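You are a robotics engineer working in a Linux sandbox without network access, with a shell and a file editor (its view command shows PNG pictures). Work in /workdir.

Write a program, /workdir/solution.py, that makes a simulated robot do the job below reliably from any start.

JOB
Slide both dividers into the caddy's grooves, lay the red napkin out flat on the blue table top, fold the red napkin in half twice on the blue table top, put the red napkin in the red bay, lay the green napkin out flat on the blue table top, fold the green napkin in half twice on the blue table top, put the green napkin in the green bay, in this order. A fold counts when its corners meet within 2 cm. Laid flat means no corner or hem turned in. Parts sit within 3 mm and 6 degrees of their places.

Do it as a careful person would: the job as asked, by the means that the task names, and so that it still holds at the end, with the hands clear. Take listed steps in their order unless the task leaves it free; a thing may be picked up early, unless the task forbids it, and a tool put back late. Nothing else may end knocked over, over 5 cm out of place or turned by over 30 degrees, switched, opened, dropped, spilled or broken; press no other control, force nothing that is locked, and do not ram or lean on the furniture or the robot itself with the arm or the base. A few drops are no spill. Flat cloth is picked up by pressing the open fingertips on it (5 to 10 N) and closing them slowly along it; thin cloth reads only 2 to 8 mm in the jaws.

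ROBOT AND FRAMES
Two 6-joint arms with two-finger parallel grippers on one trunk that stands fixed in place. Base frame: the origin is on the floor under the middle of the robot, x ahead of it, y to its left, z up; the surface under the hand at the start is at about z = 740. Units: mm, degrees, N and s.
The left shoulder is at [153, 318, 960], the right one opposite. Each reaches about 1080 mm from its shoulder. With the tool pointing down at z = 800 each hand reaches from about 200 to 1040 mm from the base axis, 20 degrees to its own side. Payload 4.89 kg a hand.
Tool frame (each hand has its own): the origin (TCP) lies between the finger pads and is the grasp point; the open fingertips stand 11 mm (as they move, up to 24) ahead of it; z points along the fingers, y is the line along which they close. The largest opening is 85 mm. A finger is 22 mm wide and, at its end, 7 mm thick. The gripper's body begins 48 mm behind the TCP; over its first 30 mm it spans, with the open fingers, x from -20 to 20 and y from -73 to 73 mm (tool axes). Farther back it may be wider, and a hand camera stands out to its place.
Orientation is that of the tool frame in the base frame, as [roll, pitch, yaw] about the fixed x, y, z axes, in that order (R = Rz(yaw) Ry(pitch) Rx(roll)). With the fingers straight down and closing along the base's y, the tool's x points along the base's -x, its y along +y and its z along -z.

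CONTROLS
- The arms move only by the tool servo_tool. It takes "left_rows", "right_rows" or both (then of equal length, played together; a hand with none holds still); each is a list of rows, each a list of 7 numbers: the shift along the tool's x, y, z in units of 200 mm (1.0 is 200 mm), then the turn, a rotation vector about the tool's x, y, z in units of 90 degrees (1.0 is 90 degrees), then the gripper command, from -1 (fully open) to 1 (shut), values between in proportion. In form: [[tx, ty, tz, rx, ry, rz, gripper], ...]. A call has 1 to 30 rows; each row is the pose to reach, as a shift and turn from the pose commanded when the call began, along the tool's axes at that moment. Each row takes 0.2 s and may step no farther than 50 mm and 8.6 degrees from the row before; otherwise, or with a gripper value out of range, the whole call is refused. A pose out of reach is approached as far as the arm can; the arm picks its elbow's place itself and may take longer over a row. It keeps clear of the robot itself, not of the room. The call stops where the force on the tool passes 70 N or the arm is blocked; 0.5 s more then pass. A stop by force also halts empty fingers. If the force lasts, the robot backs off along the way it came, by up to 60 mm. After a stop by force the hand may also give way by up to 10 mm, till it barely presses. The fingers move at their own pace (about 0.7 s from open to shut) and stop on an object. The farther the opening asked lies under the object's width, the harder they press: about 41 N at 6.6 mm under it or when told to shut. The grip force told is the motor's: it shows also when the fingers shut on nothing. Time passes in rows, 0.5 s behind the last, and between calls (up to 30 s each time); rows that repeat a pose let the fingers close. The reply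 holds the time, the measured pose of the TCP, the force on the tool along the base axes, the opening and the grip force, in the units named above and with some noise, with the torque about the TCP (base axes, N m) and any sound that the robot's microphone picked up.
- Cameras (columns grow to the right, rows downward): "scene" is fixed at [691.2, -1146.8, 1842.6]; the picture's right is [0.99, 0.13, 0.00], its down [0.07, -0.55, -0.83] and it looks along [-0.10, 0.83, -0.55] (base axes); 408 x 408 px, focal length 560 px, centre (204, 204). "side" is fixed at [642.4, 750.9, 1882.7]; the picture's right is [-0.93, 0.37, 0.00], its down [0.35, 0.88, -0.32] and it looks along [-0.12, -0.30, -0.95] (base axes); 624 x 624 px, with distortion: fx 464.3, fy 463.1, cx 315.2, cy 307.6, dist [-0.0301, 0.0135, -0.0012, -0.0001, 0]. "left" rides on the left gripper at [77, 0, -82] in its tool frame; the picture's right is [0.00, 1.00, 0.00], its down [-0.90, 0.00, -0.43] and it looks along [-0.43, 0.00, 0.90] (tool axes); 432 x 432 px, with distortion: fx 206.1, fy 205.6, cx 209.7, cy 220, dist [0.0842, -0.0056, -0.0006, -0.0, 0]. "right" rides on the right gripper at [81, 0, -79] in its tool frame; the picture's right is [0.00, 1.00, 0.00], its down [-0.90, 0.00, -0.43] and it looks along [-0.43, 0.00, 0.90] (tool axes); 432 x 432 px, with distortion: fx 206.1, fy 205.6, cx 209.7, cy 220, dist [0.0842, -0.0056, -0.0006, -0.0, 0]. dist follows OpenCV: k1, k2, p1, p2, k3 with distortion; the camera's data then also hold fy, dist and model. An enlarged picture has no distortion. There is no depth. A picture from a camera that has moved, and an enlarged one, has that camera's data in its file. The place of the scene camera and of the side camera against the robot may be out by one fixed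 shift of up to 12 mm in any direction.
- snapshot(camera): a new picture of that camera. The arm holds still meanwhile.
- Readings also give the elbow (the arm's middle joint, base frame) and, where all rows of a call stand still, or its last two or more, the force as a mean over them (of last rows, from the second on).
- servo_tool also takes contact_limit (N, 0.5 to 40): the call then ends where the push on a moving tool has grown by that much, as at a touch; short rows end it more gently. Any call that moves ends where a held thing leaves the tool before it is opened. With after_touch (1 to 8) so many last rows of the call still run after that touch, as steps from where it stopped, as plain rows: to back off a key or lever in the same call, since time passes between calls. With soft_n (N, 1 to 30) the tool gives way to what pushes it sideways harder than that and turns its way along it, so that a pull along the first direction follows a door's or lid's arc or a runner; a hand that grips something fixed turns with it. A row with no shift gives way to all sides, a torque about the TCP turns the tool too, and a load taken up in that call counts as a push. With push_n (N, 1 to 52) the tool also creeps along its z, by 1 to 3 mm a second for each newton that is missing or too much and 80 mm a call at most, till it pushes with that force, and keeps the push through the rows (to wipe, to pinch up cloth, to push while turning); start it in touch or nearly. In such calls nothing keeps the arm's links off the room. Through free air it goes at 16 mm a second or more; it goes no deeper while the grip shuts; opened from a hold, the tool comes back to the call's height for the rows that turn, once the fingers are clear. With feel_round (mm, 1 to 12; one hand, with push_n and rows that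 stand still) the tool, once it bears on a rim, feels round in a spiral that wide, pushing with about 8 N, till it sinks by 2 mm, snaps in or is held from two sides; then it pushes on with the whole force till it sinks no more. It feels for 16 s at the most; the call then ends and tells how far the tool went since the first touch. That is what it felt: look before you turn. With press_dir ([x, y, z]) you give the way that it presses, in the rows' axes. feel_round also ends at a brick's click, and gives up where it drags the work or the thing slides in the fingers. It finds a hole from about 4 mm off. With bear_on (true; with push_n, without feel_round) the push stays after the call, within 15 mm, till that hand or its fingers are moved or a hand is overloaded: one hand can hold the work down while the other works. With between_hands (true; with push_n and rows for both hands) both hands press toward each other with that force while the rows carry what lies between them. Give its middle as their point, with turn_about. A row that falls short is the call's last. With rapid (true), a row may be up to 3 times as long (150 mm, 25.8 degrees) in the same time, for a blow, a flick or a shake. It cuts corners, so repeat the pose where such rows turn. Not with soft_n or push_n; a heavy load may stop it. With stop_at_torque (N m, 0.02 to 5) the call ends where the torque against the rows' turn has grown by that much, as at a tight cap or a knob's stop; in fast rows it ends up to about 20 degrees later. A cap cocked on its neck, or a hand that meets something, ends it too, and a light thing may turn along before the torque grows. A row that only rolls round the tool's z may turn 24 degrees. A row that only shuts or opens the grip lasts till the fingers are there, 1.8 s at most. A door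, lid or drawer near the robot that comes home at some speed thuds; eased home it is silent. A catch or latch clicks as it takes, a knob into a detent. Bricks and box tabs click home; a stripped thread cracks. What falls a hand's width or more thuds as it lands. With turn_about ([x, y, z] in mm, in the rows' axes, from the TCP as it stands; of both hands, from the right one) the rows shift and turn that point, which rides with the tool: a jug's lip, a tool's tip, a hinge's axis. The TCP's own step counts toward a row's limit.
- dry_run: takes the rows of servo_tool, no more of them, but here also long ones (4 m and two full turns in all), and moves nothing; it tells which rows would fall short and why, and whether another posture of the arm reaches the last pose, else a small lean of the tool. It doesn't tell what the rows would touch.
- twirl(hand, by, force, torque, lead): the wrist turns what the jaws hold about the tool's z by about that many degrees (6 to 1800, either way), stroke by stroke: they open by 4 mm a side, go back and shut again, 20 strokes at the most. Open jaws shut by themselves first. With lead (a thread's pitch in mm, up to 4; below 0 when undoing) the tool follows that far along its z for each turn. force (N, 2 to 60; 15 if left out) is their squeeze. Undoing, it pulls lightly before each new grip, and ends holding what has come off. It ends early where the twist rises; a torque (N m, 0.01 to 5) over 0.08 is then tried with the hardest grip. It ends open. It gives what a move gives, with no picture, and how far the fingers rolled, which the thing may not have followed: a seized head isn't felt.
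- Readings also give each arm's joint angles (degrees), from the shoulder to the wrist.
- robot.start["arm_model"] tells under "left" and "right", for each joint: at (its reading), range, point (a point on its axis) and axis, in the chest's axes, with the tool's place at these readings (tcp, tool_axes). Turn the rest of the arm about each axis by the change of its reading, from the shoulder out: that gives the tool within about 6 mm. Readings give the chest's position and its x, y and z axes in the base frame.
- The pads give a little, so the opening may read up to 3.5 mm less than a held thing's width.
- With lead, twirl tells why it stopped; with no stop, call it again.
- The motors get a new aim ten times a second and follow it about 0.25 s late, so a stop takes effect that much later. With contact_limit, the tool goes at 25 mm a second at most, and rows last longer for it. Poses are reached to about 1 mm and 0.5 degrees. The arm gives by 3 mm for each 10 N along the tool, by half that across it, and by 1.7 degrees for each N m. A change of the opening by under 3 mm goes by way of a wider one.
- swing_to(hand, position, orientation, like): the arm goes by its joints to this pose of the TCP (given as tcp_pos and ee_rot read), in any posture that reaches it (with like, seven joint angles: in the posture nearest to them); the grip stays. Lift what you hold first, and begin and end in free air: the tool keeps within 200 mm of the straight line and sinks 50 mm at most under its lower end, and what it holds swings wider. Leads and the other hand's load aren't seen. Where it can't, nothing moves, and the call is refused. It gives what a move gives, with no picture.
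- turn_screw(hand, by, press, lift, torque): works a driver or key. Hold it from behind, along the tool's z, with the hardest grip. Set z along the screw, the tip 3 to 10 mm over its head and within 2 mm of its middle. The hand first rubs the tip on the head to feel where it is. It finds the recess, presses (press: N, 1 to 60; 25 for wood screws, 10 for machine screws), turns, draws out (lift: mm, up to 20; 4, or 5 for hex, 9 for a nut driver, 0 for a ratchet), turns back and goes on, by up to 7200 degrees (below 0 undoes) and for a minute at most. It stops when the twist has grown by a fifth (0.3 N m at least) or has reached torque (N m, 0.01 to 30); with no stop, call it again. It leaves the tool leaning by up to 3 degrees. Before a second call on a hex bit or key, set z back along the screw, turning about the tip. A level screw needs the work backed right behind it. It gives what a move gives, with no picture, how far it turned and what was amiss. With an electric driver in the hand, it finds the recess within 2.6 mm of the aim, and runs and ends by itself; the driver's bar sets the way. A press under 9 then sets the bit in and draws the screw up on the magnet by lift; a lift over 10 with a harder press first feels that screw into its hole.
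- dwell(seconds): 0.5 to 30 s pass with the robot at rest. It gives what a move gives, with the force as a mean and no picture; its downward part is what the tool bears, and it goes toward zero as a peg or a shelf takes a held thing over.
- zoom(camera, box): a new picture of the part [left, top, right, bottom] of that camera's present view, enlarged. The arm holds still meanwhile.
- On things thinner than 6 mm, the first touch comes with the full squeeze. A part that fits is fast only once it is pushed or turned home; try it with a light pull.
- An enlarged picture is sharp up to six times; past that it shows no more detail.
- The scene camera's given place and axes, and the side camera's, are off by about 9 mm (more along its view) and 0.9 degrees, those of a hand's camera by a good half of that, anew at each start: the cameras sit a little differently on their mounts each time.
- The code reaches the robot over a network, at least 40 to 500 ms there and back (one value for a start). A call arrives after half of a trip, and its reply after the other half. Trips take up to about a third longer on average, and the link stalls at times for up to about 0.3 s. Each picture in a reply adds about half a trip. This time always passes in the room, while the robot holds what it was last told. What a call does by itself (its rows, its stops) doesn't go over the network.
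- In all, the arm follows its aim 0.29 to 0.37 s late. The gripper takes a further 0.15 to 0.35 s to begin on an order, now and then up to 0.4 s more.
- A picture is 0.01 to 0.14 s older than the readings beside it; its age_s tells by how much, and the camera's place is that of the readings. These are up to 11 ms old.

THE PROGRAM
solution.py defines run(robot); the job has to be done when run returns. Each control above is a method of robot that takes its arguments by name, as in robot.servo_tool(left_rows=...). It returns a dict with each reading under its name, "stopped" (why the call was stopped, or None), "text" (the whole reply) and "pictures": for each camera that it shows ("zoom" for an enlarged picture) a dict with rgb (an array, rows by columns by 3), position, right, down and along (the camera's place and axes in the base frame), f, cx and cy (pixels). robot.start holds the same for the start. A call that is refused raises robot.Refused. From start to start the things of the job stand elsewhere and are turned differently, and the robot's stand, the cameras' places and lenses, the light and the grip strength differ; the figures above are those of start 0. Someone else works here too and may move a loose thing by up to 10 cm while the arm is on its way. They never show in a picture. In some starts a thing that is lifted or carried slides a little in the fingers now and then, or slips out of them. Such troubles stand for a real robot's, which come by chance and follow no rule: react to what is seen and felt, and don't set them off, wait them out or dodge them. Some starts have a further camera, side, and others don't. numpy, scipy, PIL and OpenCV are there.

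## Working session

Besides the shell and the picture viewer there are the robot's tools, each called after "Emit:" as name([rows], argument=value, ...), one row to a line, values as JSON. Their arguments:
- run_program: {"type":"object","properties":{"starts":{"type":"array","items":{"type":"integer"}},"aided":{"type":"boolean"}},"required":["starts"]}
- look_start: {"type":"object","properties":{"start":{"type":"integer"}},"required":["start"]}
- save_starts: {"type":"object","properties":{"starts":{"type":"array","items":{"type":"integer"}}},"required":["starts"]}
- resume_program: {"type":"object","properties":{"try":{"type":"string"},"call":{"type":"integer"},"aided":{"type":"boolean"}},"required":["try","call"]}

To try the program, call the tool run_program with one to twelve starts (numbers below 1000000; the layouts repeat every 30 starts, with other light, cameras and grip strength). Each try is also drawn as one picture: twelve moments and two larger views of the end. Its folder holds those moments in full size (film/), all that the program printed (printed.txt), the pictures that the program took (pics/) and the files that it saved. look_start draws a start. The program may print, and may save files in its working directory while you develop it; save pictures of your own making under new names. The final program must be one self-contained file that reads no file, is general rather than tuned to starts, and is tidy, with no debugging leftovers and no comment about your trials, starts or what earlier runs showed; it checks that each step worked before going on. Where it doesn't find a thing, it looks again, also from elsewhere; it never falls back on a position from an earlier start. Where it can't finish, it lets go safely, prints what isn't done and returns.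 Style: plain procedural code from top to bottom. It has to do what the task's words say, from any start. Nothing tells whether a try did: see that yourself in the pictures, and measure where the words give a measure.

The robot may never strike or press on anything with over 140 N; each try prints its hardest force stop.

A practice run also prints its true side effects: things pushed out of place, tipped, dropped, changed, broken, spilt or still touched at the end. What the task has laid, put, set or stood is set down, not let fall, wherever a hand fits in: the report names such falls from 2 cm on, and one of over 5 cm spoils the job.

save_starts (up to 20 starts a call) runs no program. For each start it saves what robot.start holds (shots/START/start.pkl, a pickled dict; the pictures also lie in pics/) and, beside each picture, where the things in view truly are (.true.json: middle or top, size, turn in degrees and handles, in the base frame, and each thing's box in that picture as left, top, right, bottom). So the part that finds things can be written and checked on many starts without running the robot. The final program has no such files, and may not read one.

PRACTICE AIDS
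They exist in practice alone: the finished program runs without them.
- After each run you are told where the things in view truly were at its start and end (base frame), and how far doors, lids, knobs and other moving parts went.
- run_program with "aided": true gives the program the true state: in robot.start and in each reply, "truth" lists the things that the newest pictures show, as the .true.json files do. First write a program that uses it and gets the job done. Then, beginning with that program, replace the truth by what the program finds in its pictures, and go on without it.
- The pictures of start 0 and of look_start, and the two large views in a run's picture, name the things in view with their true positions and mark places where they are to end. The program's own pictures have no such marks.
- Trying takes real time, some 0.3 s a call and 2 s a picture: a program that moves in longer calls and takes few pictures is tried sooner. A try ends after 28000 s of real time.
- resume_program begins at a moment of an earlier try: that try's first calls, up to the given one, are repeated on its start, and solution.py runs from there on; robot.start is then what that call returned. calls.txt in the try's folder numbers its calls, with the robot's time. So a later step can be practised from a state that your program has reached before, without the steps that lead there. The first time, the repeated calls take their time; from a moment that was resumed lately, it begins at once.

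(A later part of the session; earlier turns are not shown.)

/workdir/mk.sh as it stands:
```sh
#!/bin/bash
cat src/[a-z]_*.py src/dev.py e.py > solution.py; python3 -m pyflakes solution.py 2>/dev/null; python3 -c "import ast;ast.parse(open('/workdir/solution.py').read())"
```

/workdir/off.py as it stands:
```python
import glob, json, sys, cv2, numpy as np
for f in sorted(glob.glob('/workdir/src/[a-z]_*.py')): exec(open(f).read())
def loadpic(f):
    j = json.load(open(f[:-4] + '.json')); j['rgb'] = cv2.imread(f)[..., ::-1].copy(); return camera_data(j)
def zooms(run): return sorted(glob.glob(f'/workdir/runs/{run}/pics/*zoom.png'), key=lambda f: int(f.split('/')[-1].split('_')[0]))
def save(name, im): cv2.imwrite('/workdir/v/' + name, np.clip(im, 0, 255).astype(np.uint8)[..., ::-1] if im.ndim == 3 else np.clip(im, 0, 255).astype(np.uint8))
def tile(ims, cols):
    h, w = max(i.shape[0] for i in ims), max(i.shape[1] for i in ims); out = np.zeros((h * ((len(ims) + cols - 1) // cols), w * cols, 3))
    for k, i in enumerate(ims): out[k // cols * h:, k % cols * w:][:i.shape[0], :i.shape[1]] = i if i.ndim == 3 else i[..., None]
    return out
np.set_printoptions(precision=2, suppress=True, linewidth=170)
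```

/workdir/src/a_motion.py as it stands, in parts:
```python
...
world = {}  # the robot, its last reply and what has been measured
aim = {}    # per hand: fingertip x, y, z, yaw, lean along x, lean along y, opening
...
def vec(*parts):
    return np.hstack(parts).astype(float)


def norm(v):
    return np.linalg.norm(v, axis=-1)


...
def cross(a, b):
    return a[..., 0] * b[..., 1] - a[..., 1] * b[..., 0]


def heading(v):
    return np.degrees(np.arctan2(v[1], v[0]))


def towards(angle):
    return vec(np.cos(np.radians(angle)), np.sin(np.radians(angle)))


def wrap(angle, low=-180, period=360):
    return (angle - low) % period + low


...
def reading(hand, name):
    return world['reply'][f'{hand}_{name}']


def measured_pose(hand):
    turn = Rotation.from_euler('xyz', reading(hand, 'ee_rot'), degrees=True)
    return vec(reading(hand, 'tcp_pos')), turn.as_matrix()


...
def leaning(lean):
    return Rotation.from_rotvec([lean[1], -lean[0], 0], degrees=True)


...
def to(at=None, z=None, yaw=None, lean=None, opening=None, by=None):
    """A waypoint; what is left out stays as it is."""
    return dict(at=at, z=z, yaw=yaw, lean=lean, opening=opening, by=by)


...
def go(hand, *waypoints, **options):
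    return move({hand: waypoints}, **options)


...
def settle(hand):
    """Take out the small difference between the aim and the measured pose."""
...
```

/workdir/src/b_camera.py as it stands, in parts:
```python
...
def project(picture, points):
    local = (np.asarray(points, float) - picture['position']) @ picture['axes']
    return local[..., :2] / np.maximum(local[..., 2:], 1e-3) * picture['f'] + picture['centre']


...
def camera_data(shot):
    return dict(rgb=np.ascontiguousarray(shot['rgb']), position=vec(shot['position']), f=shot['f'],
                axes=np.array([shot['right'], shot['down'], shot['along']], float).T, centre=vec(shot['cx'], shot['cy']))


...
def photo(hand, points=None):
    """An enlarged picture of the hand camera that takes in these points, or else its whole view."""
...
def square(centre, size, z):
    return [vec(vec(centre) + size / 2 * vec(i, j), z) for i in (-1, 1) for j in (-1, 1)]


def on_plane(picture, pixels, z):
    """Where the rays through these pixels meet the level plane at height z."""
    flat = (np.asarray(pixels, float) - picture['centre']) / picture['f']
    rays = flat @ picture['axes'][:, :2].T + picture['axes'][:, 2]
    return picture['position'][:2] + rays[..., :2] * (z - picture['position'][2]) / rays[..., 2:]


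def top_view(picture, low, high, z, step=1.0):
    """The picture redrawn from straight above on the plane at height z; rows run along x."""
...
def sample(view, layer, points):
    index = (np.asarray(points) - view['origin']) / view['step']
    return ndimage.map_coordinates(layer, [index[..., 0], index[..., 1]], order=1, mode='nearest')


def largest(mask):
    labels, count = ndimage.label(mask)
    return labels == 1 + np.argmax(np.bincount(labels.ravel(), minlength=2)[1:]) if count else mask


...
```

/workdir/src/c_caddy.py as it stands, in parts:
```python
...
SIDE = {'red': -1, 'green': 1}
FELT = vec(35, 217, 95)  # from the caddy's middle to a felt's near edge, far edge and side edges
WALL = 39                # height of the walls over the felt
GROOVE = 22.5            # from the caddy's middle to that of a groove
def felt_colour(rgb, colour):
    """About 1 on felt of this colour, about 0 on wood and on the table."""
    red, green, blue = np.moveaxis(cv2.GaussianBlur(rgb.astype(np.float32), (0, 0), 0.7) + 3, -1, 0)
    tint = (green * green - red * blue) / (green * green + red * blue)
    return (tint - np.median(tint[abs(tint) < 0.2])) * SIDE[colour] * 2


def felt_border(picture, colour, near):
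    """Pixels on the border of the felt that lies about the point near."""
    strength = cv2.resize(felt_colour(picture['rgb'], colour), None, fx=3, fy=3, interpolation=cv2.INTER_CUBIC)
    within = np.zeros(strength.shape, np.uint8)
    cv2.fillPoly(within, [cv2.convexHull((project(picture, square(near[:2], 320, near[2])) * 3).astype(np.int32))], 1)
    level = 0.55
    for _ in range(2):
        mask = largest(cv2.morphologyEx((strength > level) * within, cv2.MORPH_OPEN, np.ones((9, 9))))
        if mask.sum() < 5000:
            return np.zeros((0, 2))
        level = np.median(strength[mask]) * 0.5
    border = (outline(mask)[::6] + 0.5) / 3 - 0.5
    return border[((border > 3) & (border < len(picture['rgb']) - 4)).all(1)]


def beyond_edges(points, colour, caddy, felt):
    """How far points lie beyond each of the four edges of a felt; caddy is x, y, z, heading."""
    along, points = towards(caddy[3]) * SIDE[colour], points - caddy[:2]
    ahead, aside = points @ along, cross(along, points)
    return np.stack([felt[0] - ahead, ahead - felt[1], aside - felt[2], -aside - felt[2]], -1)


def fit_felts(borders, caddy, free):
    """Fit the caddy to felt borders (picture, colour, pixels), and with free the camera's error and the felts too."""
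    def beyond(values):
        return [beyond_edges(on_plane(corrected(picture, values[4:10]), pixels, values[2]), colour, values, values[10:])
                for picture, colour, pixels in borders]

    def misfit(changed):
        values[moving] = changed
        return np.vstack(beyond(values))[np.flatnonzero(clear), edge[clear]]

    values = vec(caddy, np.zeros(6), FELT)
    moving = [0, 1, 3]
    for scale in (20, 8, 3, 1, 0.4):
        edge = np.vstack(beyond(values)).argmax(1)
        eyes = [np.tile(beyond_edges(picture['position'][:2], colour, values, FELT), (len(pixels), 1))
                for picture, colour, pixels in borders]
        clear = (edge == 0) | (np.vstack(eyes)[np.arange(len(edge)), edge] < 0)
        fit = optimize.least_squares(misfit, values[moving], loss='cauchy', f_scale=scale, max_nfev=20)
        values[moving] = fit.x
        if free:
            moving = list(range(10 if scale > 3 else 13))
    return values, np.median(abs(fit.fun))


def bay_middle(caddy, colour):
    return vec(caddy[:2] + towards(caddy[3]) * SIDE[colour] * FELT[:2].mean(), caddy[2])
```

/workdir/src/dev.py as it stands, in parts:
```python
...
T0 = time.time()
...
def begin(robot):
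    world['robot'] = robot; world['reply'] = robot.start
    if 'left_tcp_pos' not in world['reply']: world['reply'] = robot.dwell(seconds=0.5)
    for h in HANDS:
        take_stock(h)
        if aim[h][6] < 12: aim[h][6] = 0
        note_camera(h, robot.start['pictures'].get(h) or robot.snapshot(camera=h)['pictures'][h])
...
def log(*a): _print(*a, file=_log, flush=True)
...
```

```bash
cd /workdir; sed -i "s/centre=vec(shot\['cx'\], shot\['cy'\]))/centre=vec(shot['cx'], shot['cy']) - 0.5)/" src/b_camera.py
sed -i "s/^FELT = .*/FELT = vec(34.4, 217.7, 95.6)  # from the caddy's middle to a felt's near edge, far edge and side edges/" src/c_caddy.py
python3 - <<'E'
s = open('/workdir/src/c_caddy.py').read()
s = s.replace("moving = list(range(10 if scale > 3 else 13))", "moving = [0, 1, 3, *range(4, 10)]")
s = s.replace("def beyond_edges(points, colour, caddy, felt):", "def beyond_edges(points, colour, caddy):").replace("felt[0] - ahead, ahead - felt[1], aside - felt[2], -aside - felt[2]", "FELT[0] - ahead, ahead - FELT[1], aside - FELT[2], -aside - FELT[2]")
s = s.replace("values[4:10]), pixels, values[2]), colour, values, values[10:])", "values[4:]), pixels, values[2]), colour, values)").replace("vec(caddy, np.zeros(6), FELT)", "vec(caddy, np.zeros(6))").replace("colour, values, FELT)", "colour, values)")
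s = s.replace("and with free the camera's error and the felts too", "and with free the camera's error too")
s += '''def caddy_shape(caddy, z, margin=0):
    """The corners of the caddy's outside at height z."""
    along, across = towards(caddy[3]) * (FELT[1] + 13 + margin), towards(caddy[3] + 90) * (FELT[2] + 13 + margin)
    return [vec(caddy[:2] + i * along + j * across, z) for i in (-1, 1) for j in (-1, 1)]


def felt_borders(picture, caddy):
    return [(picture, colour, felt_border(picture, colour, bay_middle(caddy, colour))) for colour in SIDE]


def spot_caddy(view):
    """The caddy's rough place from its two felts, or None."""
    middles = []
    for colour in SIDE:
        mask = (felt_colour(view['rgb'], colour) > 0.6) & view['seen'] & view['table']
        mask = largest(ndimage.binary_opening(mask, iterations=int(20 / view['step'])))
        if mask.sum() * view['step'] ** 2 < 8000:
            return None
        middles.append(view['places'][mask].mean(0))
    return vec((middles[0] + middles[1]) / 2, world['z'] + 6, heading(middles[1] - middles[0]))


def calibrate(hand):
    """Measure how the hand's camera sits on its mount, from views of the caddy with the hand turned and leaned."""
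    caddy, side = world['caddy'], -1 if hand == 'left' else 1
    borders = []
    for yaw, lean, shift in ((0, (15, 0), 90), (-90, (0, 0), 60), (0, (0, 0), -100), (90, (0, 15), -120), (90, (0, 0), 110)):
        lean = vec(lean) * (1, side)
        middle = caddy[:2] + shift * towards(wrap(caddy[3], -90, 180)) + 50 * towards(yaw * side)
        place = vec(middle, caddy[2]) + leaning(lean).apply([0, 0, 270])
        go(hand, to(place[:2], place[2], yaw * side, lean, 85))
        borders += felt_borders(photo(hand, square(caddy[:2], 380, caddy[2])), caddy)
    if sum(len(pixels) > 50 for _, _, pixels in borders) < 7:
        return False
    values, misfit = fit_felts(borders, caddy, free=True)
    if misfit > 0.5 or norm(values[4:7]) > 35:
        return False
    world['caddy'] = values[:4]
    world['error', hand] = world['error', hand] + values[4:]
    return True


def check_caddy(hand):
    """Measure the caddy anew from where the hand is. Returns how far it has moved, or None if it is not made out."""
    caddy = world['caddy']
    picture = photo(hand, square(caddy[:2], 330, caddy[2]))
    borders = felt_borders(picture, caddy)
    if min(len(pixels) for _, _, pixels in borders) < 50:
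        return None
    values, misfit = fit_felts(borders, caddy, free=False)
    if misfit > 0.6:
        return None
    world['caddy'] = values[:4]
    return norm(values[:2] - caddy[:2]) + 2 * abs(values[3] - caddy[3])


'''
open('/workdir/src/c_caddy.py', 'w').write(s)
E
cat > src/d_table.py <<'E'
# ---------------------------------------------------------------- the table

AREA = vec(250, -250), vec(1000, 950)  # what is searched in front of the robot


def warmth(rgb):
    """Below 0 on the blue table, above 0 on wood."""
    red, _, blue = np.moveaxis(cv2.GaussianBlur(rgb.astype(np.float32), (0, 0), 0.6) + 3, -1, 0)
    return (red - blue) / (red + blue)


def park(hand):
    side = 1 if hand == 'left' else -1
    go(hand, to(z=max(aim[hand][2], world['z'] + 260)), to((440, 130 + 480 * side), world['z'] + 320, 0, (0, 0)))


def survey(attempt=0):
    """A top view of the whole table with the left camera. Notes its edges and the caddy, and returns it, or None."""
    if aim['right'][1] > -300:
        park('right')
    place = vec(520, 350) + [(0, 0), (-30, -110), (-30, 110)][attempt % 3]
    go('left', to(z=max(aim['left'][2], world['z'] + 260)), to(place, world['z'] + 480, 0, (0, 0), 85))
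    picture = photo('left')
    view = top_view(picture, *AREA, world['z'], 3.0)
    view['picture'] = picture
    view['bare'] = largest(ndimage.binary_opening((warmth(view['rgb']) < -0.07) & view['seen'], iterations=2))
    if view['bare'].sum() * view['step'] ** 2 < 100000:
        return None
    world['front'], world['back'] = np.percentile(view['places'][view['bare'], 0], [0.3, 99.7])
    world['end'] = np.percentile(view['places'][view['bare'], 1], 99.7)
    view['table'] = (view['places'][..., 0] > world['front']) & (view['places'][..., 0] < world['back'])
    caddy = spot_caddy(view)
    if 'caddy' not in world and caddy is not None:
        world['caddy'] = caddy
    return view


def feel_table(view):
    """Touch the table where it is bare, for its height."""
    room = ndimage.distance_transform_edt(view['bare']) * view['step']
    spot = view['places'].reshape(-1, 2)[np.argmax(np.minimum(room, 80) - norm(view['places'] - (480, 400)) / 20)]
    go('left', to(spot, world['z'] + 120, opening=0), to(z=world['z'] + 25))
    touched = go('left', to(z=world['z'] - 20), step=3, contact_limit=4)
    if touched:
        world['z'] = aim['left'][2]
    go('left', to(z=world['z'] + 200))
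    return bool(touched)


def find_bearings():
    """Measure the table, the caddy and both hand cameras."""
    world['z'] = 740.0
    for attempt in range(3):
        world.pop('caddy', None)
        view = survey(attempt)
        if view is None or 'caddy' not in world or not feel_table(view):
            continue
        world['caddy'][2] = world['z'] + 6
        if calibrate('left'):
            park('left')
            done = calibrate('right')
            park('right')
            if done:
                return True
    return False


E
cat > src/e_divider.py <<'E'
# ---------------------------------------------------------------- the dividers

LENGTH, THICK, TALL = 198, 10, 52
GRIP_DEPTH = 26  # of the fingertips under a divider's top


def wood_view(picture, low, high, step):
    """A top view at the height of a standing divider's top, with how much each place looks like wood on the table."""
    view = top_view(picture, low, high, world['z'] + TALL, step)
    warm = warmth(view['rgb'])
    table = np.median(warm[view['seen'] & (warm < -0.03)]) if (view['seen'] & (warm < -0.03)).any() else -0.2
    caddy = np.zeros(picture['rgb'].shape[:2], np.uint8)
    corners = [caddy_shape(world['caddy'], world['z'] + z, 2) for z in (0, 6 + WALL)]
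    cv2.fillPoly(caddy, [cv2.convexHull(project(picture, np.vstack(corners)).astype(np.int32))], 1)
    below = on_plane(picture, view['pixels'], world['z'])
    usable = (view['seen'] & (cv2.remap(caddy, view['pixels'], None, cv2.INTER_NEAREST) == 0)
              & (below[..., 0] > world['front']) & (below[..., 0] < world['back']) & (below[..., 1] < world['end']))
    view['wood'] = np.clip((warm - table) / (0.12 - table), 0, 1) * usable
    return view


def bar_score(view, bar, rim):
    """How well the outline of a divider's top at x, y, heading parts wood from table."""
    along, across = towards(bar[2]), towards(bar[2] + 90)
    steps, score = np.linspace(-1, 1, 41)[:, None], 0
    for sign in (-1, 1):
        for edge, out in ((bar[:2] + steps * along * (LENGTH / 2 - 4) + sign * across * THICK / 2, sign * across),
                          (bar[:2] + steps * across * (THICK / 2 - 2) + sign * along * LENGTH / 2, sign * along)):
            depths = np.linspace(0.2, 1, 4)[:, None, None] * rim * out
            score += (sample(view, view['wood'], edge - depths * min(1, 8 / rim)).mean()
                      - sample(view, view['wood'], edge + depths).mean())
    return score / 4


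def spot_dividers(view):
    """Rough places of the dividers that stand on the table, as x, y, heading."""
    wood, step = view['wood'].astype(np.float32), view['step']
    half = int(LENGTH / 2 / step) + 2
    x, y = np.mgrid[-half:half + 1, -half:half + 1] * step
    headings = np.arange(-180, 0, 2.0)
    scores = []
    for angle in headings:
        ahead, aside = abs(np.dstack([x, y]) @ towards(angle)), abs(np.dstack([x, y]) @ towards(angle + 90))
        core, flanks = (ahead < LENGTH / 2) & (aside < 3.5), (ahead < LENGTH / 2) & (aside > 22) & (aside < 30)
        kernel = core / core.sum() - 0.4 * flanks / flanks.sum()
        scores.append(cv2.filter2D(wood, -1, kernel.astype(np.float32), borderType=cv2.BORDER_CONSTANT))
    best, turn = np.max(scores, 0), np.argmax(scores, 0)
    bars = []
    while best.max() > 0.7 and len(bars) < 2:
        index = np.unravel_index(np.argmax(best), best.shape)
        bars.append(vec(view['places'][index], headings[turn[index]]))
        offset = view['places'] - bars[-1][:2]
        best[(abs(cross(towards(bars[-1][2]), offset)) < 25) & (norm(offset) < 120)] = 0
    return bars


def aim_at_divider(bar):
    """Hover over the divider and measure it until the hand stands right above it. Returns its place, or None."""
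    for _ in range(5):
        go('left', to(bar[:2], world['z'] + 220, bar[2], (0, 0), 85))
        picture = photo('left', square(bar[:2], 250, world['z'] + TALL))
        bars = spot_dividers(wood_view(picture, bar[:2] - 150, bar[:2] + 150, 2.0))
        if not bars:
            return None
        found = min(bars, key=lambda other: norm(other[:2] - bar[:2]))
        found[2] = wrap(found[2], bar[2] - 90, 180)
        view = wood_view(picture, found[:2] - 125, found[:2] + 125, 0.5)
        for rim in (12, 5, 2.5):
            simplex = found + np.vstack([np.zeros(3), np.diag([1, 1, 0.4])]) * rim / 2
            found = optimize.minimize(lambda guess: -bar_score(view, guess, rim), found, method='Nelder-Mead',
                                      options=dict(initial_simplex=simplex, xatol=0.03, fatol=1e-4)).x
        if norm(found[:2] - bar[:2]) < 3 and abs(found[2] - bar[2]) < 2:
            return found
        bar = vec(found[:2], wrap(found[2], -160, 180))
    return None


def holds_divider():
    return abs(reading('left', 'gripper_width') - THICK) < 4


def grasp_divider(bar):
    """Grip the standing divider at its middle and lift it. Returns its middle along the hand's heading, or None."""
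    top = world['z'] + TALL
    go('left', to(bar[:2], top + 12, bar[2], opening=32))
    if go('left', to(z=top - GRIP_DEPTH), step=5, contact_limit=8):
        go('left', to(z=top + 80))
        return None
    settle('left')
    go('left', to(opening=0), to(), to())
    offset = (bar[:2] - measured_pose('left')[0][:2]) @ towards(bar[2])
    if not holds_divider():
        go('left', to(opening=40), to(), to(z=top + 80))
        return None
    go('left', to(by=(0, 0, 75)), step=25)
    return offset


def groove(colour):
    """The middle of the groove beside a bay and the hand's heading along it."""
    caddy = world['caddy']
    return vec(caddy[:2] + towards(caddy[3]) * SIDE[colour] * GROOVE, wrap(caddy[3] - 90, -160, 180))


def slide_in(colour, offset):
    """Lower the held divider into a groove, feeling for it. Returns whether it went in."""
    seated = world['caddy'][2] + TALL - GRIP_DEPTH
    for _ in range(4):
        place = groove(colour)
        go('left', to(place[:2], seated + 110, place[2]), step=30)
        if not holds_divider():
            return False
        moved = check_caddy('left')
        if moved is not None and moved < 6:
            break
    else:
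        return False
    place = groove(colour)
    along, across = towards(place[2]), towards(place[2] + 90)
    middle = place[:2] - offset * along
    asides = [0, 1.2, -1.2, 2.4, -2.4, 3.6, -3.6]
    clear = seated + WALL + 12
    for _ in range(12):
        go('left', to(middle + asides[0] * across, clear, place[2]), step=25)
        settle('left')
        go('left', to(z=seated - 6), step=5, contact_limit=6)
        height = aim['left'][2] - seated
        if not holds_divider():
            return False
        if height < WALL / 2:
            return True
        world['reply'] = world['robot'].dwell(seconds=0.5)
        push = max(reading('left', 'force')[2], 3)
        lever = -vec(reading('left', 'ft_torque')[:2]) @ across / push * 1000
        trace('caught', colour, height, lever, push, asides[0])
        clear = aim['left'][2] + 8
        go('left', to(z=clear))
        if height > WALL - 1.5 and abs(lever) > 50:
            middle = middle - np.sign(lever) * 1.5 * along
        elif len(asides) > 1:
            asides.pop(0)
        else:
            break
    return False


def divider_sits(colour):
    """Press on the divider's top with the shut fingers; it must stand at the height of one that is home."""
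    place, top = groove(colour), world['caddy'][2] + TALL
    go('left', to(z=top + 25), to(place[:2], yaw=place[2], opening=0), to(), to(), to(z=top + 12))
    touched = go('left', to(z=top - 8), step=3, contact_limit=10)
    height = aim['left'][2] - top
    trace('sits', colour, touched, height)
    go('left', to(z=top + 120))
    return bool(touched) and abs(height) < 2.5


def set_divider_down(bar):
    """Stand the held divider on the table again."""
    go('left', to(z=world['caddy'][2] + 2 * TALL + 20 - GRIP_DEPTH), step=20)
    go('left', to(bar[:2], yaw=bar[2]), to(z=world['z'] + TALL - GRIP_DEPTH + 25), step=30)
    go('left', to(z=world['z'] + TALL - GRIP_DEPTH - 5), step=4, contact_limit=5)
    go('left', to(opening=32), to(), to(), to(by=(0, 0, 100)))


def fit_divider(colour):
    """Take a divider from the table and slide it into the groove beside a bay."""
    for attempt in range(6):
        view = survey(attempt)
        bars = spot_dividers(wood_view(view['picture'], *AREA, 3.0)) if view else []
        if not bars:
            continue
        bar = min(bars, key=lambda other: SIDE['green' if colour == 'red' else 'red'] * other[:2] @ towards(world['caddy'][3]))
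        bar = aim_at_divider(vec(bar[:2], wrap(bar[2], -160, 180)))
        offset = None if bar is None else grasp_divider(bar)
        trace('divider', bar, offset)
        if offset is None:
            continue
        if slide_in(colour, offset):
            go('left', to(opening=24), to(), to())
            if divider_sits(colour):
                return True
        elif holds_divider():
            set_divider_down(bar)
    return False


E
cat >> src/dev.py <<'E'
def things(name): return [t for t in world['reply'].get('truth', []) if t['name'] == name]
def trace(tag, *a):
    log(round(world['reply']['clock']), f'[{round(time.time()-T0)}]', tag, *[np.round(v, 2) if isinstance(v, (float, np.ndarray)) else v for v in a])
    if tag in ('divider', 'caught'): log('      truth', [(t['centre'], t['yaw'], t.get('tilt')) for t in things('divider')], 'tcp', measured_pose('left')[0], aim['left'][3:])
E
cat > e.py <<'E'
def run(robot):
    begin(robot)
    ok = find_bearings(); trace('bearings', ok, {k: np.round(v, 2).tolist() for k, v in world.items() if k in ('z', 'front', 'back', 'end', 'caddy') or k[0] == 'error'})
    for colour in SIDE:
        ok = fit_divider(colour); trace('fitted', colour, ok); print(colour, ok)
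    survey()
E
./mk.sh
cat > t1.py <<'E'
from off import *
import time
ims = []
for s in range(1, 7):
    z = zooms(f'031_start{s}'); picture = loadpic(z[0]); world.clear(); world['z'] = 740
    t = time.time()
    view = top_view(picture, *AREA, world['z'], 3.0)
    view['bare'] = largest(ndimage.binary_opening((warmth(view['rgb']) < -0.07) & view['seen'], iterations=2))
    world['front'], world['back'] = np.percentile(view['places'][view['bare'], 0], [0.3, 99.7]); world['end'] = np.percentile(view['places'][view['bare'], 1], 99.7)
    view['table'] = (view['places'][..., 0] > world['front']) & (view['places'][..., 0] < world['back'])
    world['caddy'] = spot_caddy(view)
    w = wood_view(picture, *AREA, 3.0)
    print(world, spot_dividers(w), time.time() - t)
    ims += [view['rgb'], view['bare'] * 255, w['wood'] * 255]
save('a.png', tile(ims, 3))
E
python3 t1.py
```

```text
{'z': 740, 'front': np.float64(331.0), 'back': np.float64(889.0), 'end': np.float64(848.0), 'caddy': array([590.97,  40.39, 746.  ,   0.05])} [array([ 643.,  347., -100.]), array([ 559.,  299., -110.])] 0.4765293598175049
{'z': 740, 'front': np.float64(316.0), 'back': np.float64(886.0), 'end': np.float64(848.0), 'caddy': array([581.55,  24.29, 746.  ,  -0.22])} [array([673., 335., -82.]), array([ 541.,  338., -118.])] 0.42261838912963867Traceback (most recent call last):
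  File "/workdir/t1.py", line 12, in <module>
    w = wood_view(picture, *AREA, 3.0)
  File "<string>", line 13, in wood_view
  File "<string>", line 68, in caddy_shape
TypeError: 'NoneType' object is not subscriptable
```

View /workdir/v/a.png

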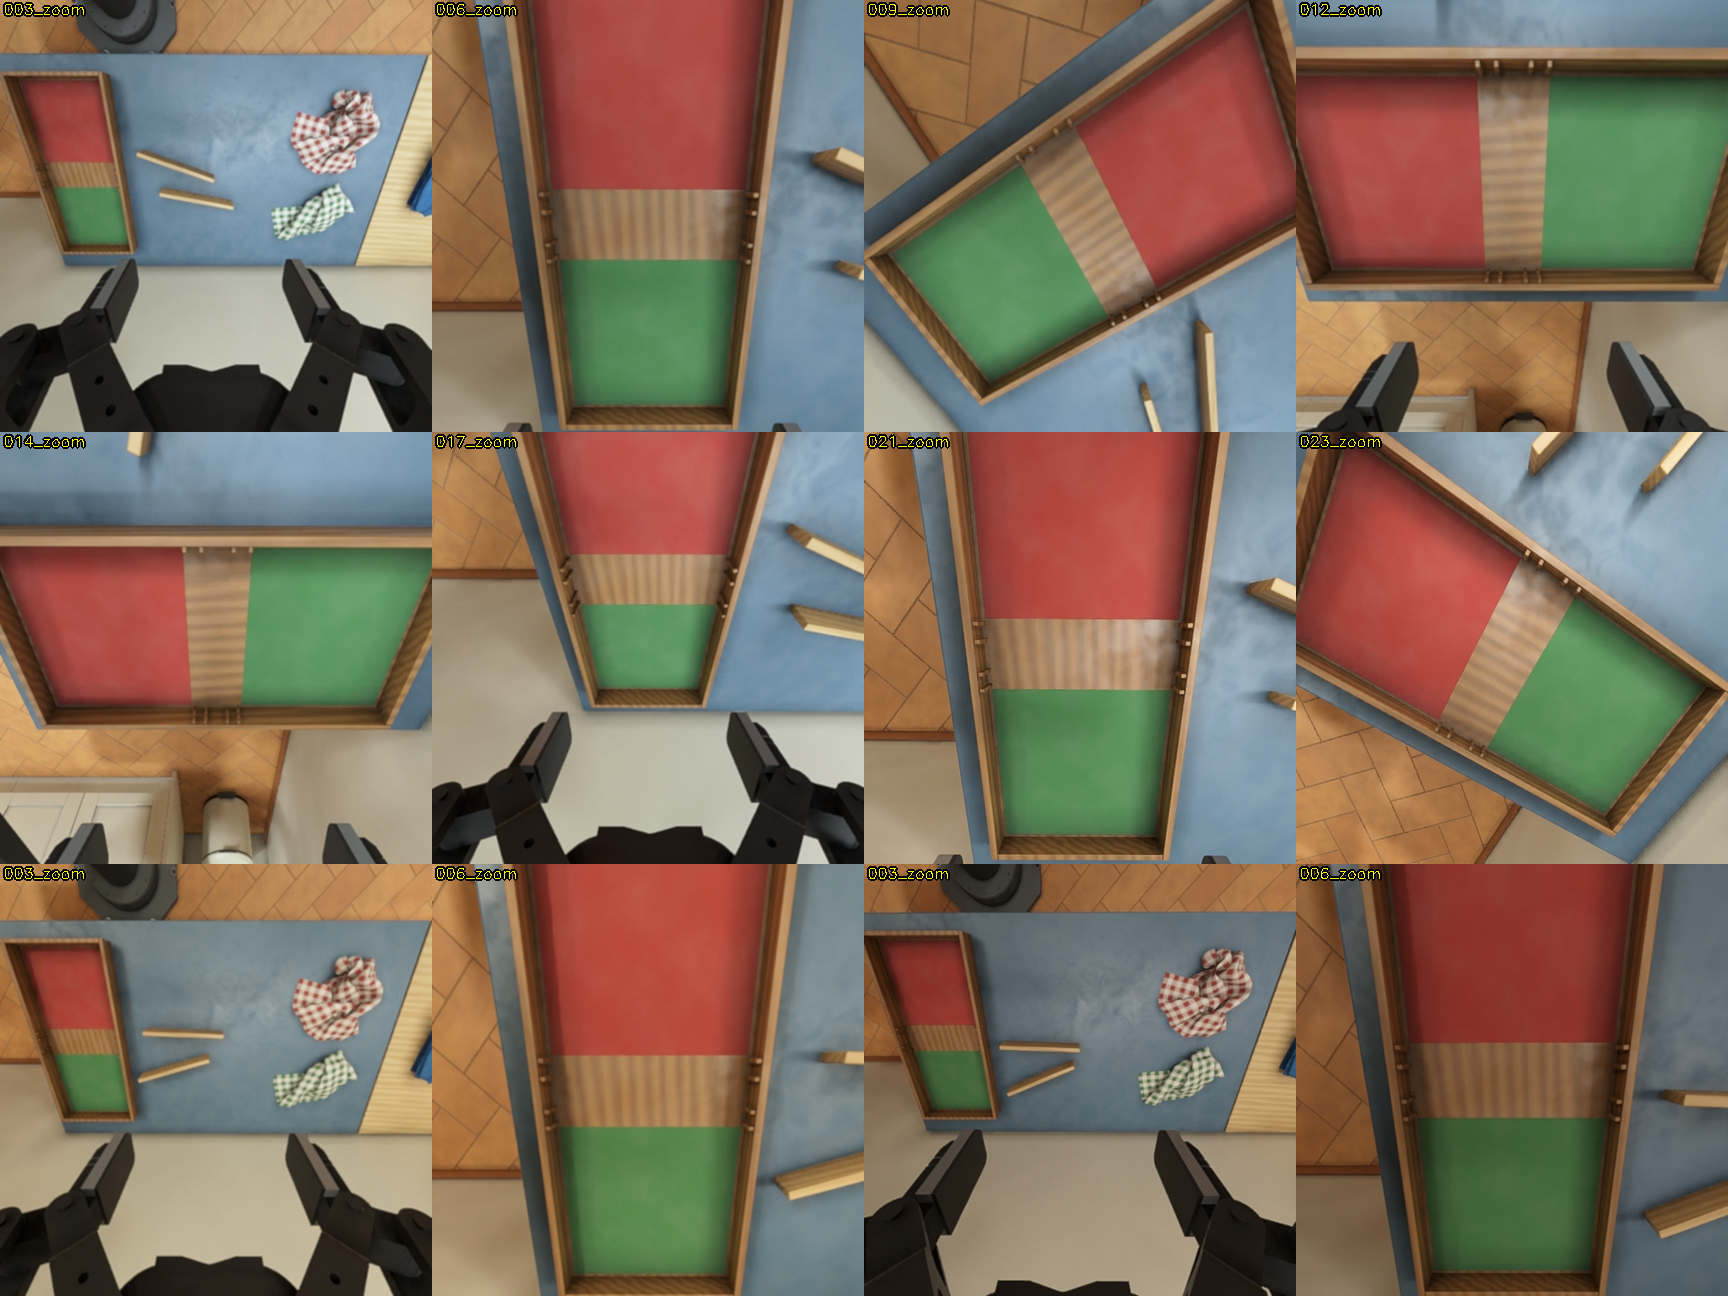

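```bash
cd /workdir; cat > t1.py <<'E'
from off import *
import time
ims = []
for s in range(1, 7):
    z = zooms(f'031_start{s}'); picture = loadpic(z[0]); world.clear(); world['z'] = 740
    t = time.time()
    view = top_view(picture, *AREA, world['z'], 3.0)
    view['bare'] = largest(ndimage.binary_opening((warmth(view['rgb']) < -0.07) & view['seen'], iterations=2))
    world['front'], world['back'] = np.percentile(view['places'][view['bare'], 0], [0.3, 99.7]); world['end'] = np.percentile(view['places'][view['bare'], 1], 99.7)
    view['table'] = (view['places'][..., 0] > world['front']) & (view['places'][..., 0] < world['back'])
    world['caddy'] = spot_caddy(view)
    fr, fg = felt_colour(view['rgb'], 'red'), felt_colour(view['rgb'], 'green')
    print(s, sample(view, fr, [(463, 45)]), sample(view, fg, [(715, 45)]), sample(view, warmth(view['rgb']), [(463, 245), (589, 45)]), [sample(view, view['rgb'][..., k], [(463, 45), (715, 45), (463, 245)]).round() for k in range(3)])
    if world['caddy'] is None: world['caddy'] = vec(589, 45, 746, 0)
    w = wood_view(picture, *AREA, 3.0)
    print(world, spot_dividers(w), time.time() - t)
    ims += [view['rgb'], view['bare'] * 255, w['wood'] * 255, 128 + fg * 100]
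save('a.png', tile(ims, 4))
E
python3 t1.py
```

```text
1 [0.79] [0.78] [-0.16  0.33] [array([156.,  80., 106.], dtype=float32), array([ 66., 133., 131.], dtype=float32), array([ 60.,  85., 148.], dtype=float32)]
{'z': 740, 'front': np.float64(331.0), 'back': np.float64(889.0), 'end': np.float64(848.0), 'caddy': array([590.97,  40.39, 746.  ,   0.05])} [array([ 643.,  347., -100.]), array([ 559.,  299., -110.])] 0.4473731517791748
2 [0.82] [0.8] [-0.14  0.37] [array([148.,  73.,  93.], dtype=float32), array([ 57., 116., 111.], dtype=float32), array([ 51.,  71., 124.], dtype=float32)]
{'z': 740, 'front': np.float64(316.0), 'back': np.float64(886.0), 'end': np.float64(848.0), 'caddy': array([581.55,  24.29, 746.  ,  -0.22])} [array([673., 335., -82.]), array([ 541.,  338., -118.])] 0.4021143913269043
3 [0.78] [0.77] [-0.04  0.42] [array([231., 121., 161.], dtype=float32), array([ 88., 174., 174.], dtype=float32), array([ 71.,  99., 175.], dtype=float32)]
{'z': 740, 'front': np.float64(787.0), 'back': np.float64(880.0), 'end': np.float64(666.7939999999999), 'caddy': array([589.,  45., 746.,   0.])} [array([ 832., -145.,  -86.]), array([ 799., -151.,  -64.])] 0.396132230758667
4 [0.73] [0.73] [-0.08  0.4 ] [array([168.,  87., 105.], dtype=float32), array([ 70., 127., 122.], dtype=float32), array([ 56.,  74., 126.], dtype=float32)]
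{'z': 740, 'front': np.float64(337.0), 'back': np.float64(901.0), 'end': np.float64(854.0), 'caddy': array([599.36,  36.78, 746.  ,  -0.17])} [array([661., 281., -72.]), array([568., 314., -94.])] 0.39775872230529785
5 [0.8] [0.78] [-0.07  0.4 ] [array([159.,  84., 109.], dtype=float32), array([ 60., 128., 124.], dtype=float32), array([ 48.,  73., 127.], dtype=float32)]
{'z': 740, 'front': np.float64(331.0), 'back': np.float64(901.0), 'end': np.float64(860.0), 'caddy': array([591.17,  34.21, 746.  ,  -0.19])} [array([640., 332., -98.]), array([ 574.,  299., -100.])] 0.4044950008392334
6 [0.82] [0.82] [-0.09  0.41] [array([138.,  67.,  88.], dtype=float32), array([ 50., 103., 100.], dtype=float32), array([ 40.,  58., 106.], dtype=float32)]
{'z': 740, 'front': np.float64(322.0), 'back': np.float64(895.0), 'end': np.float64(863.0), 'caddy': array([588.37,  31.73, 746.  ,   0.01])} [array([688., 287., -66.]), array([601., 290., -90.])] 0.4026930332183838
```

View /workdir/v/a.png

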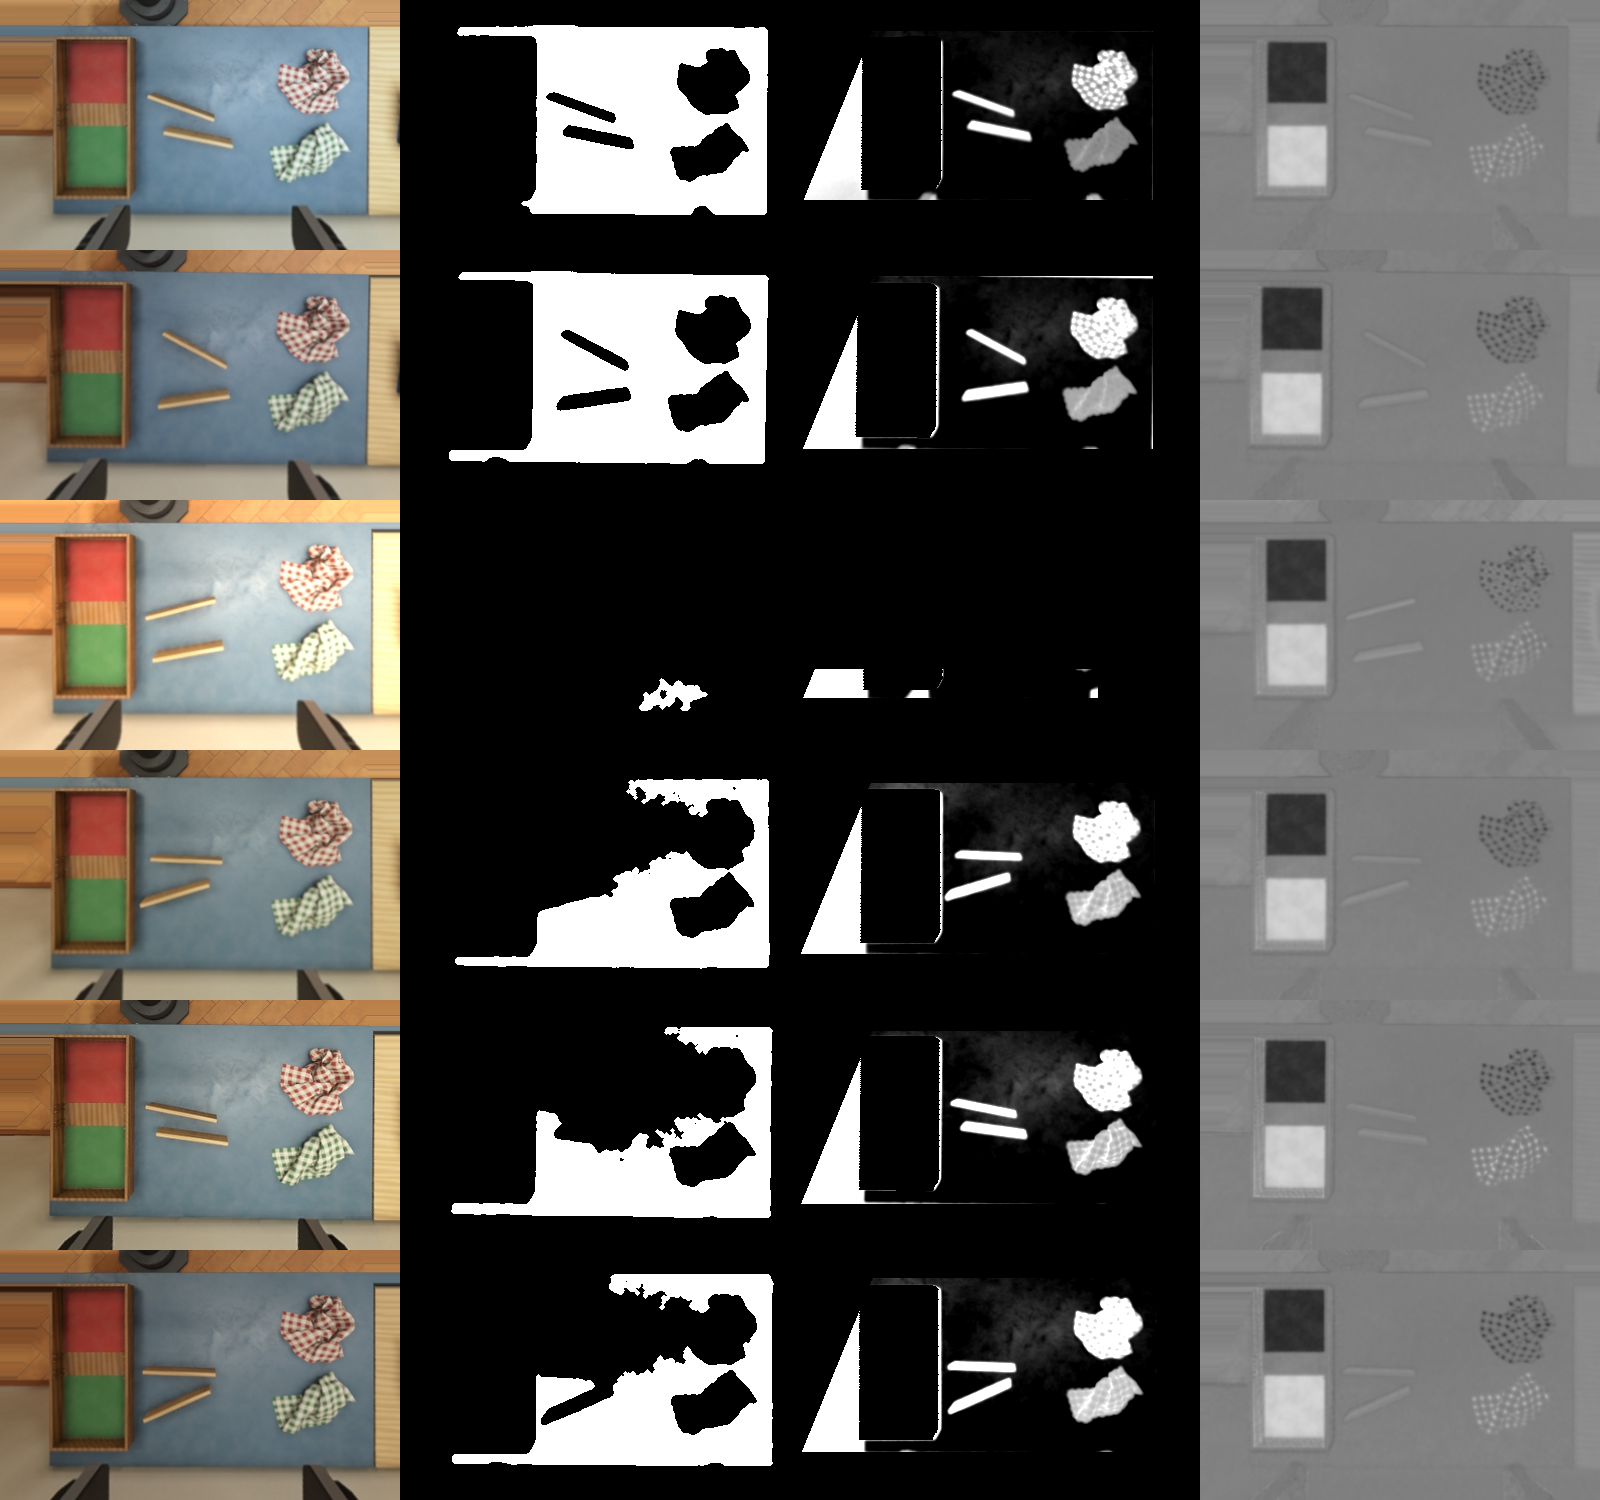

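```bash
cd /workdir; python3 - <<'E'
s = open('/workdir/src/d_table.py').read()
s = s.replace('''def warmth(rgb):
    """Below 0 on the blue table, above 0 on wood."""
    red, _, blue = np.moveaxis(cv2.GaussianBlur(rgb.astype(np.float32), (0, 0), 0.6) + 3, -1, 0)
    return (red - blue) / (red + blue)
''', '''def warmth(view):
    """About 0 on the blue table, 0.2 on white cloth and 0.4 on wood, whatever the camera's colour cast."""
    red, green, blue = np.moveaxis(cv2.GaussianBlur(view['rgb'], (0, 0), 0.6) + 3, -1, 0)
    warm = (red - blue) / (red + blue)
    lit = view['seen'] & (green > 0.4 * np.median(green[view['seen']])) & (green < 1.35 * blue)
    bluest = np.percentile(warm[lit], 10)
    return warm - np.median(warm[lit & (warm < bluest + 0.08)])


def on_table(places, margin=0):
    return ((places > world['table'][0] + margin) & (places < world['table'][1] - margin)).all(-1)
''')
s = s.replace("(warmth(view['rgb']) < -0.07)", "(warmth(view) < 0.09)")
s = s.replace('''    world['front'], world['back'] = np.percentile(view['places'][view['bare'], 0], [0.3, 99.7])
    world['end'] = np.percentile(view['places'][view['bare'], 1], 99.7)
    view['table'] = (view['places'][..., 0] > world['front']) & (view['places'][..., 0] < world['back'])
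''', '''    world['table'] = np.percentile(view['places'][view['bare']], [0.1, 99.9], axis=0)
''')
open('/workdir/src/d_table.py', 'w').write(s)
s = open('/workdir/src/c_caddy.py').read()
s = s.replace("& view['seen'] & view['table']", "& view['seen']").replace("> 0.6) &", "> 0.5) &").replace("level = 0.55", "level = 0.45")
open('/workdir/src/c_caddy.py', 'w').write(s)
s = open('/workdir/src/e_divider.py').read()
a = s.index("    warm = warmth(view['rgb'])"); b = s.index("    caddy = np.zeros(")
s = s[:a] + s[b:]
a = s.index("    below = on_plane"); b = s.index("    return view\n")
s = s[:a] + '''    usable = view['seen'] & (cv2.remap(caddy, view['pixels'], None, cv2.INTER_NEAREST) == 0)
    usable &= on_table(on_plane(picture, view['pixels'], world['z']), 6)
    view['wood'] = np.clip((warmth(view) - 0.05) / 0.27, 0, 1) * usable
''' + s[b:]
open('/workdir/src/e_divider.py', 'w').write(s)
E
sed -i "s/'front', 'back', 'end'/'table'/" e.py
cat > t1.py <<'E'
from off import *
import time
ims = []
for s in range(1, 7):
    z = zooms(f'031_start{s}'); picture = loadpic(z[0]); world.clear(); world['z'] = 740
    t = time.time()
    view = top_view(picture, *AREA, world['z'], 3.0)
    view['bare'] = largest(ndimage.binary_opening((warmth(view) < 0.09) & view['seen'], iterations=2))
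    world['table'] = np.percentile(view['places'][view['bare']], [0.1, 99.9], axis=0)
    world['caddy'] = spot_caddy(view)
    w = wood_view(picture, *AREA, 3.0)
    print(world['table'].ravel(), world['caddy'], spot_dividers(w), round(time.time() - t, 1))
    ims += [view['rgb'], view['bare'] * 255, w['wood'] * 255, warmth(view) * 500 + 50]
save('a.png', tile(ims, 4))
E
python3 t1.py; ./mk.sh
```

```text
[325. -64. 892. 851.] [591.21  39.74 746.     0.05] [array([ 643.,  347., -100.]), array([ 559.,  302., -110.])] 0.5
[313. -97. 889. 851.] [582.47  24.45 746.    -0.32] [array([673., 335., -82.]), array([ 538.,  338., -118.])] 0.4
[316. -64. 889. 860.] [585.93  38.2  746.     0.66] [array([679., 317., -78.]), array([559., 296., -76.])] 0.4
[331. -82. 907. 857.] [599.13  36.93 746.    -0.15] [array([658., 281., -70.]), array([565., 314., -90.])] 0.4
[322. -91. 907. 866.] [590.87  34.07 746.    -0.42] [array([640., 329., -96.]), array([ 571.,  299., -100.])] 0.4
[316. -88. 898. 866.] [589.5   31.74 746.     0.17] [array([688., 290., -64.]), array([598., 293., -90.])] 0.4
```

View /workdir/v/a.png

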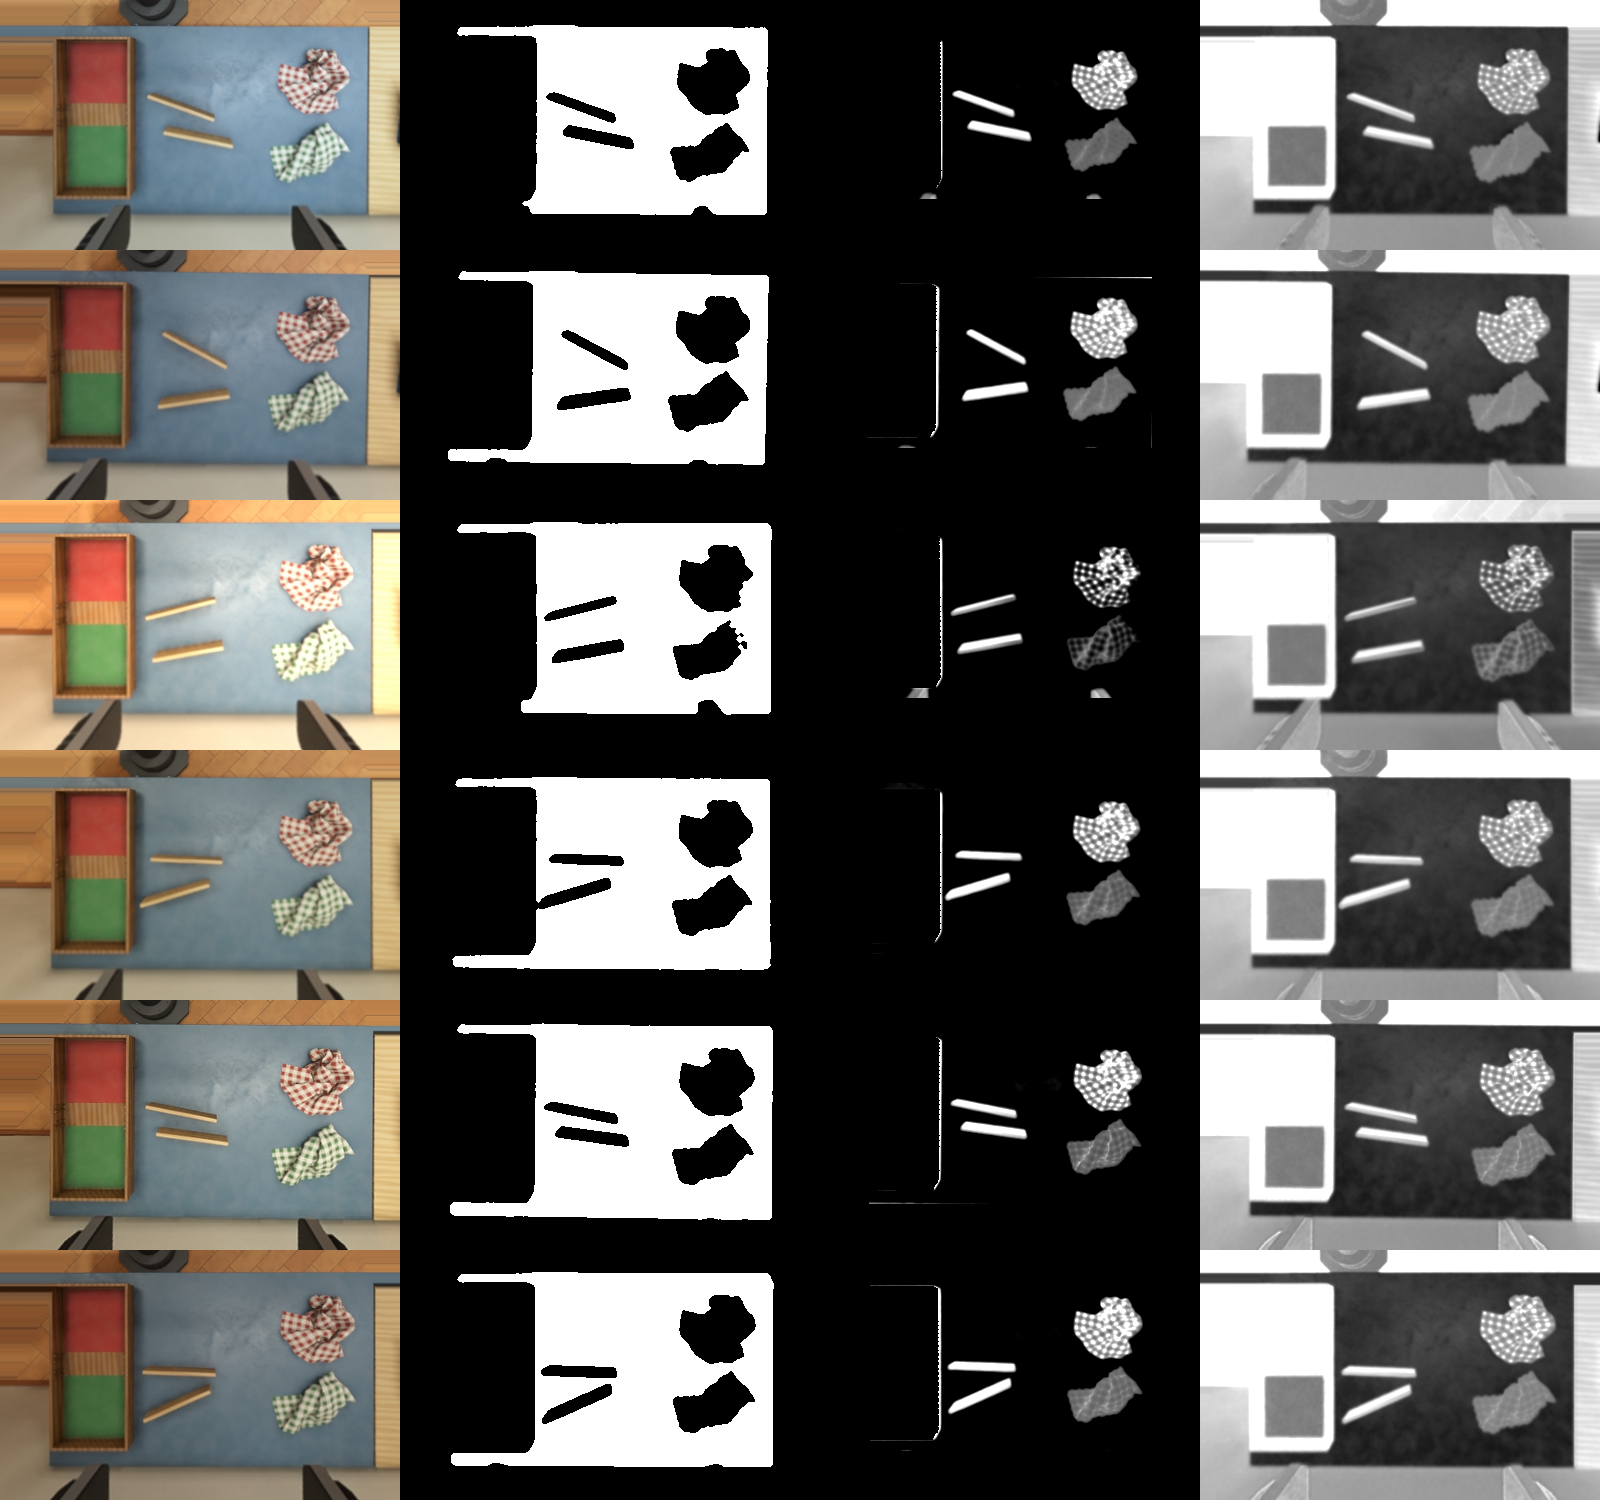

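```bash
cd /workdir; python3 - <<'E'
s = open('/workdir/src/d_table.py').read()
s = s.replace("    warm = (red - blue) / (red + blue)\n", "    warm = (red - blue) / (red + blue) + 0.15 * np.clip((red - 240) / 15, 0, 1)\n")
open('/workdir/src/d_table.py', 'w').write(s)
E
./mk.sh
```

```text
(no output)
```

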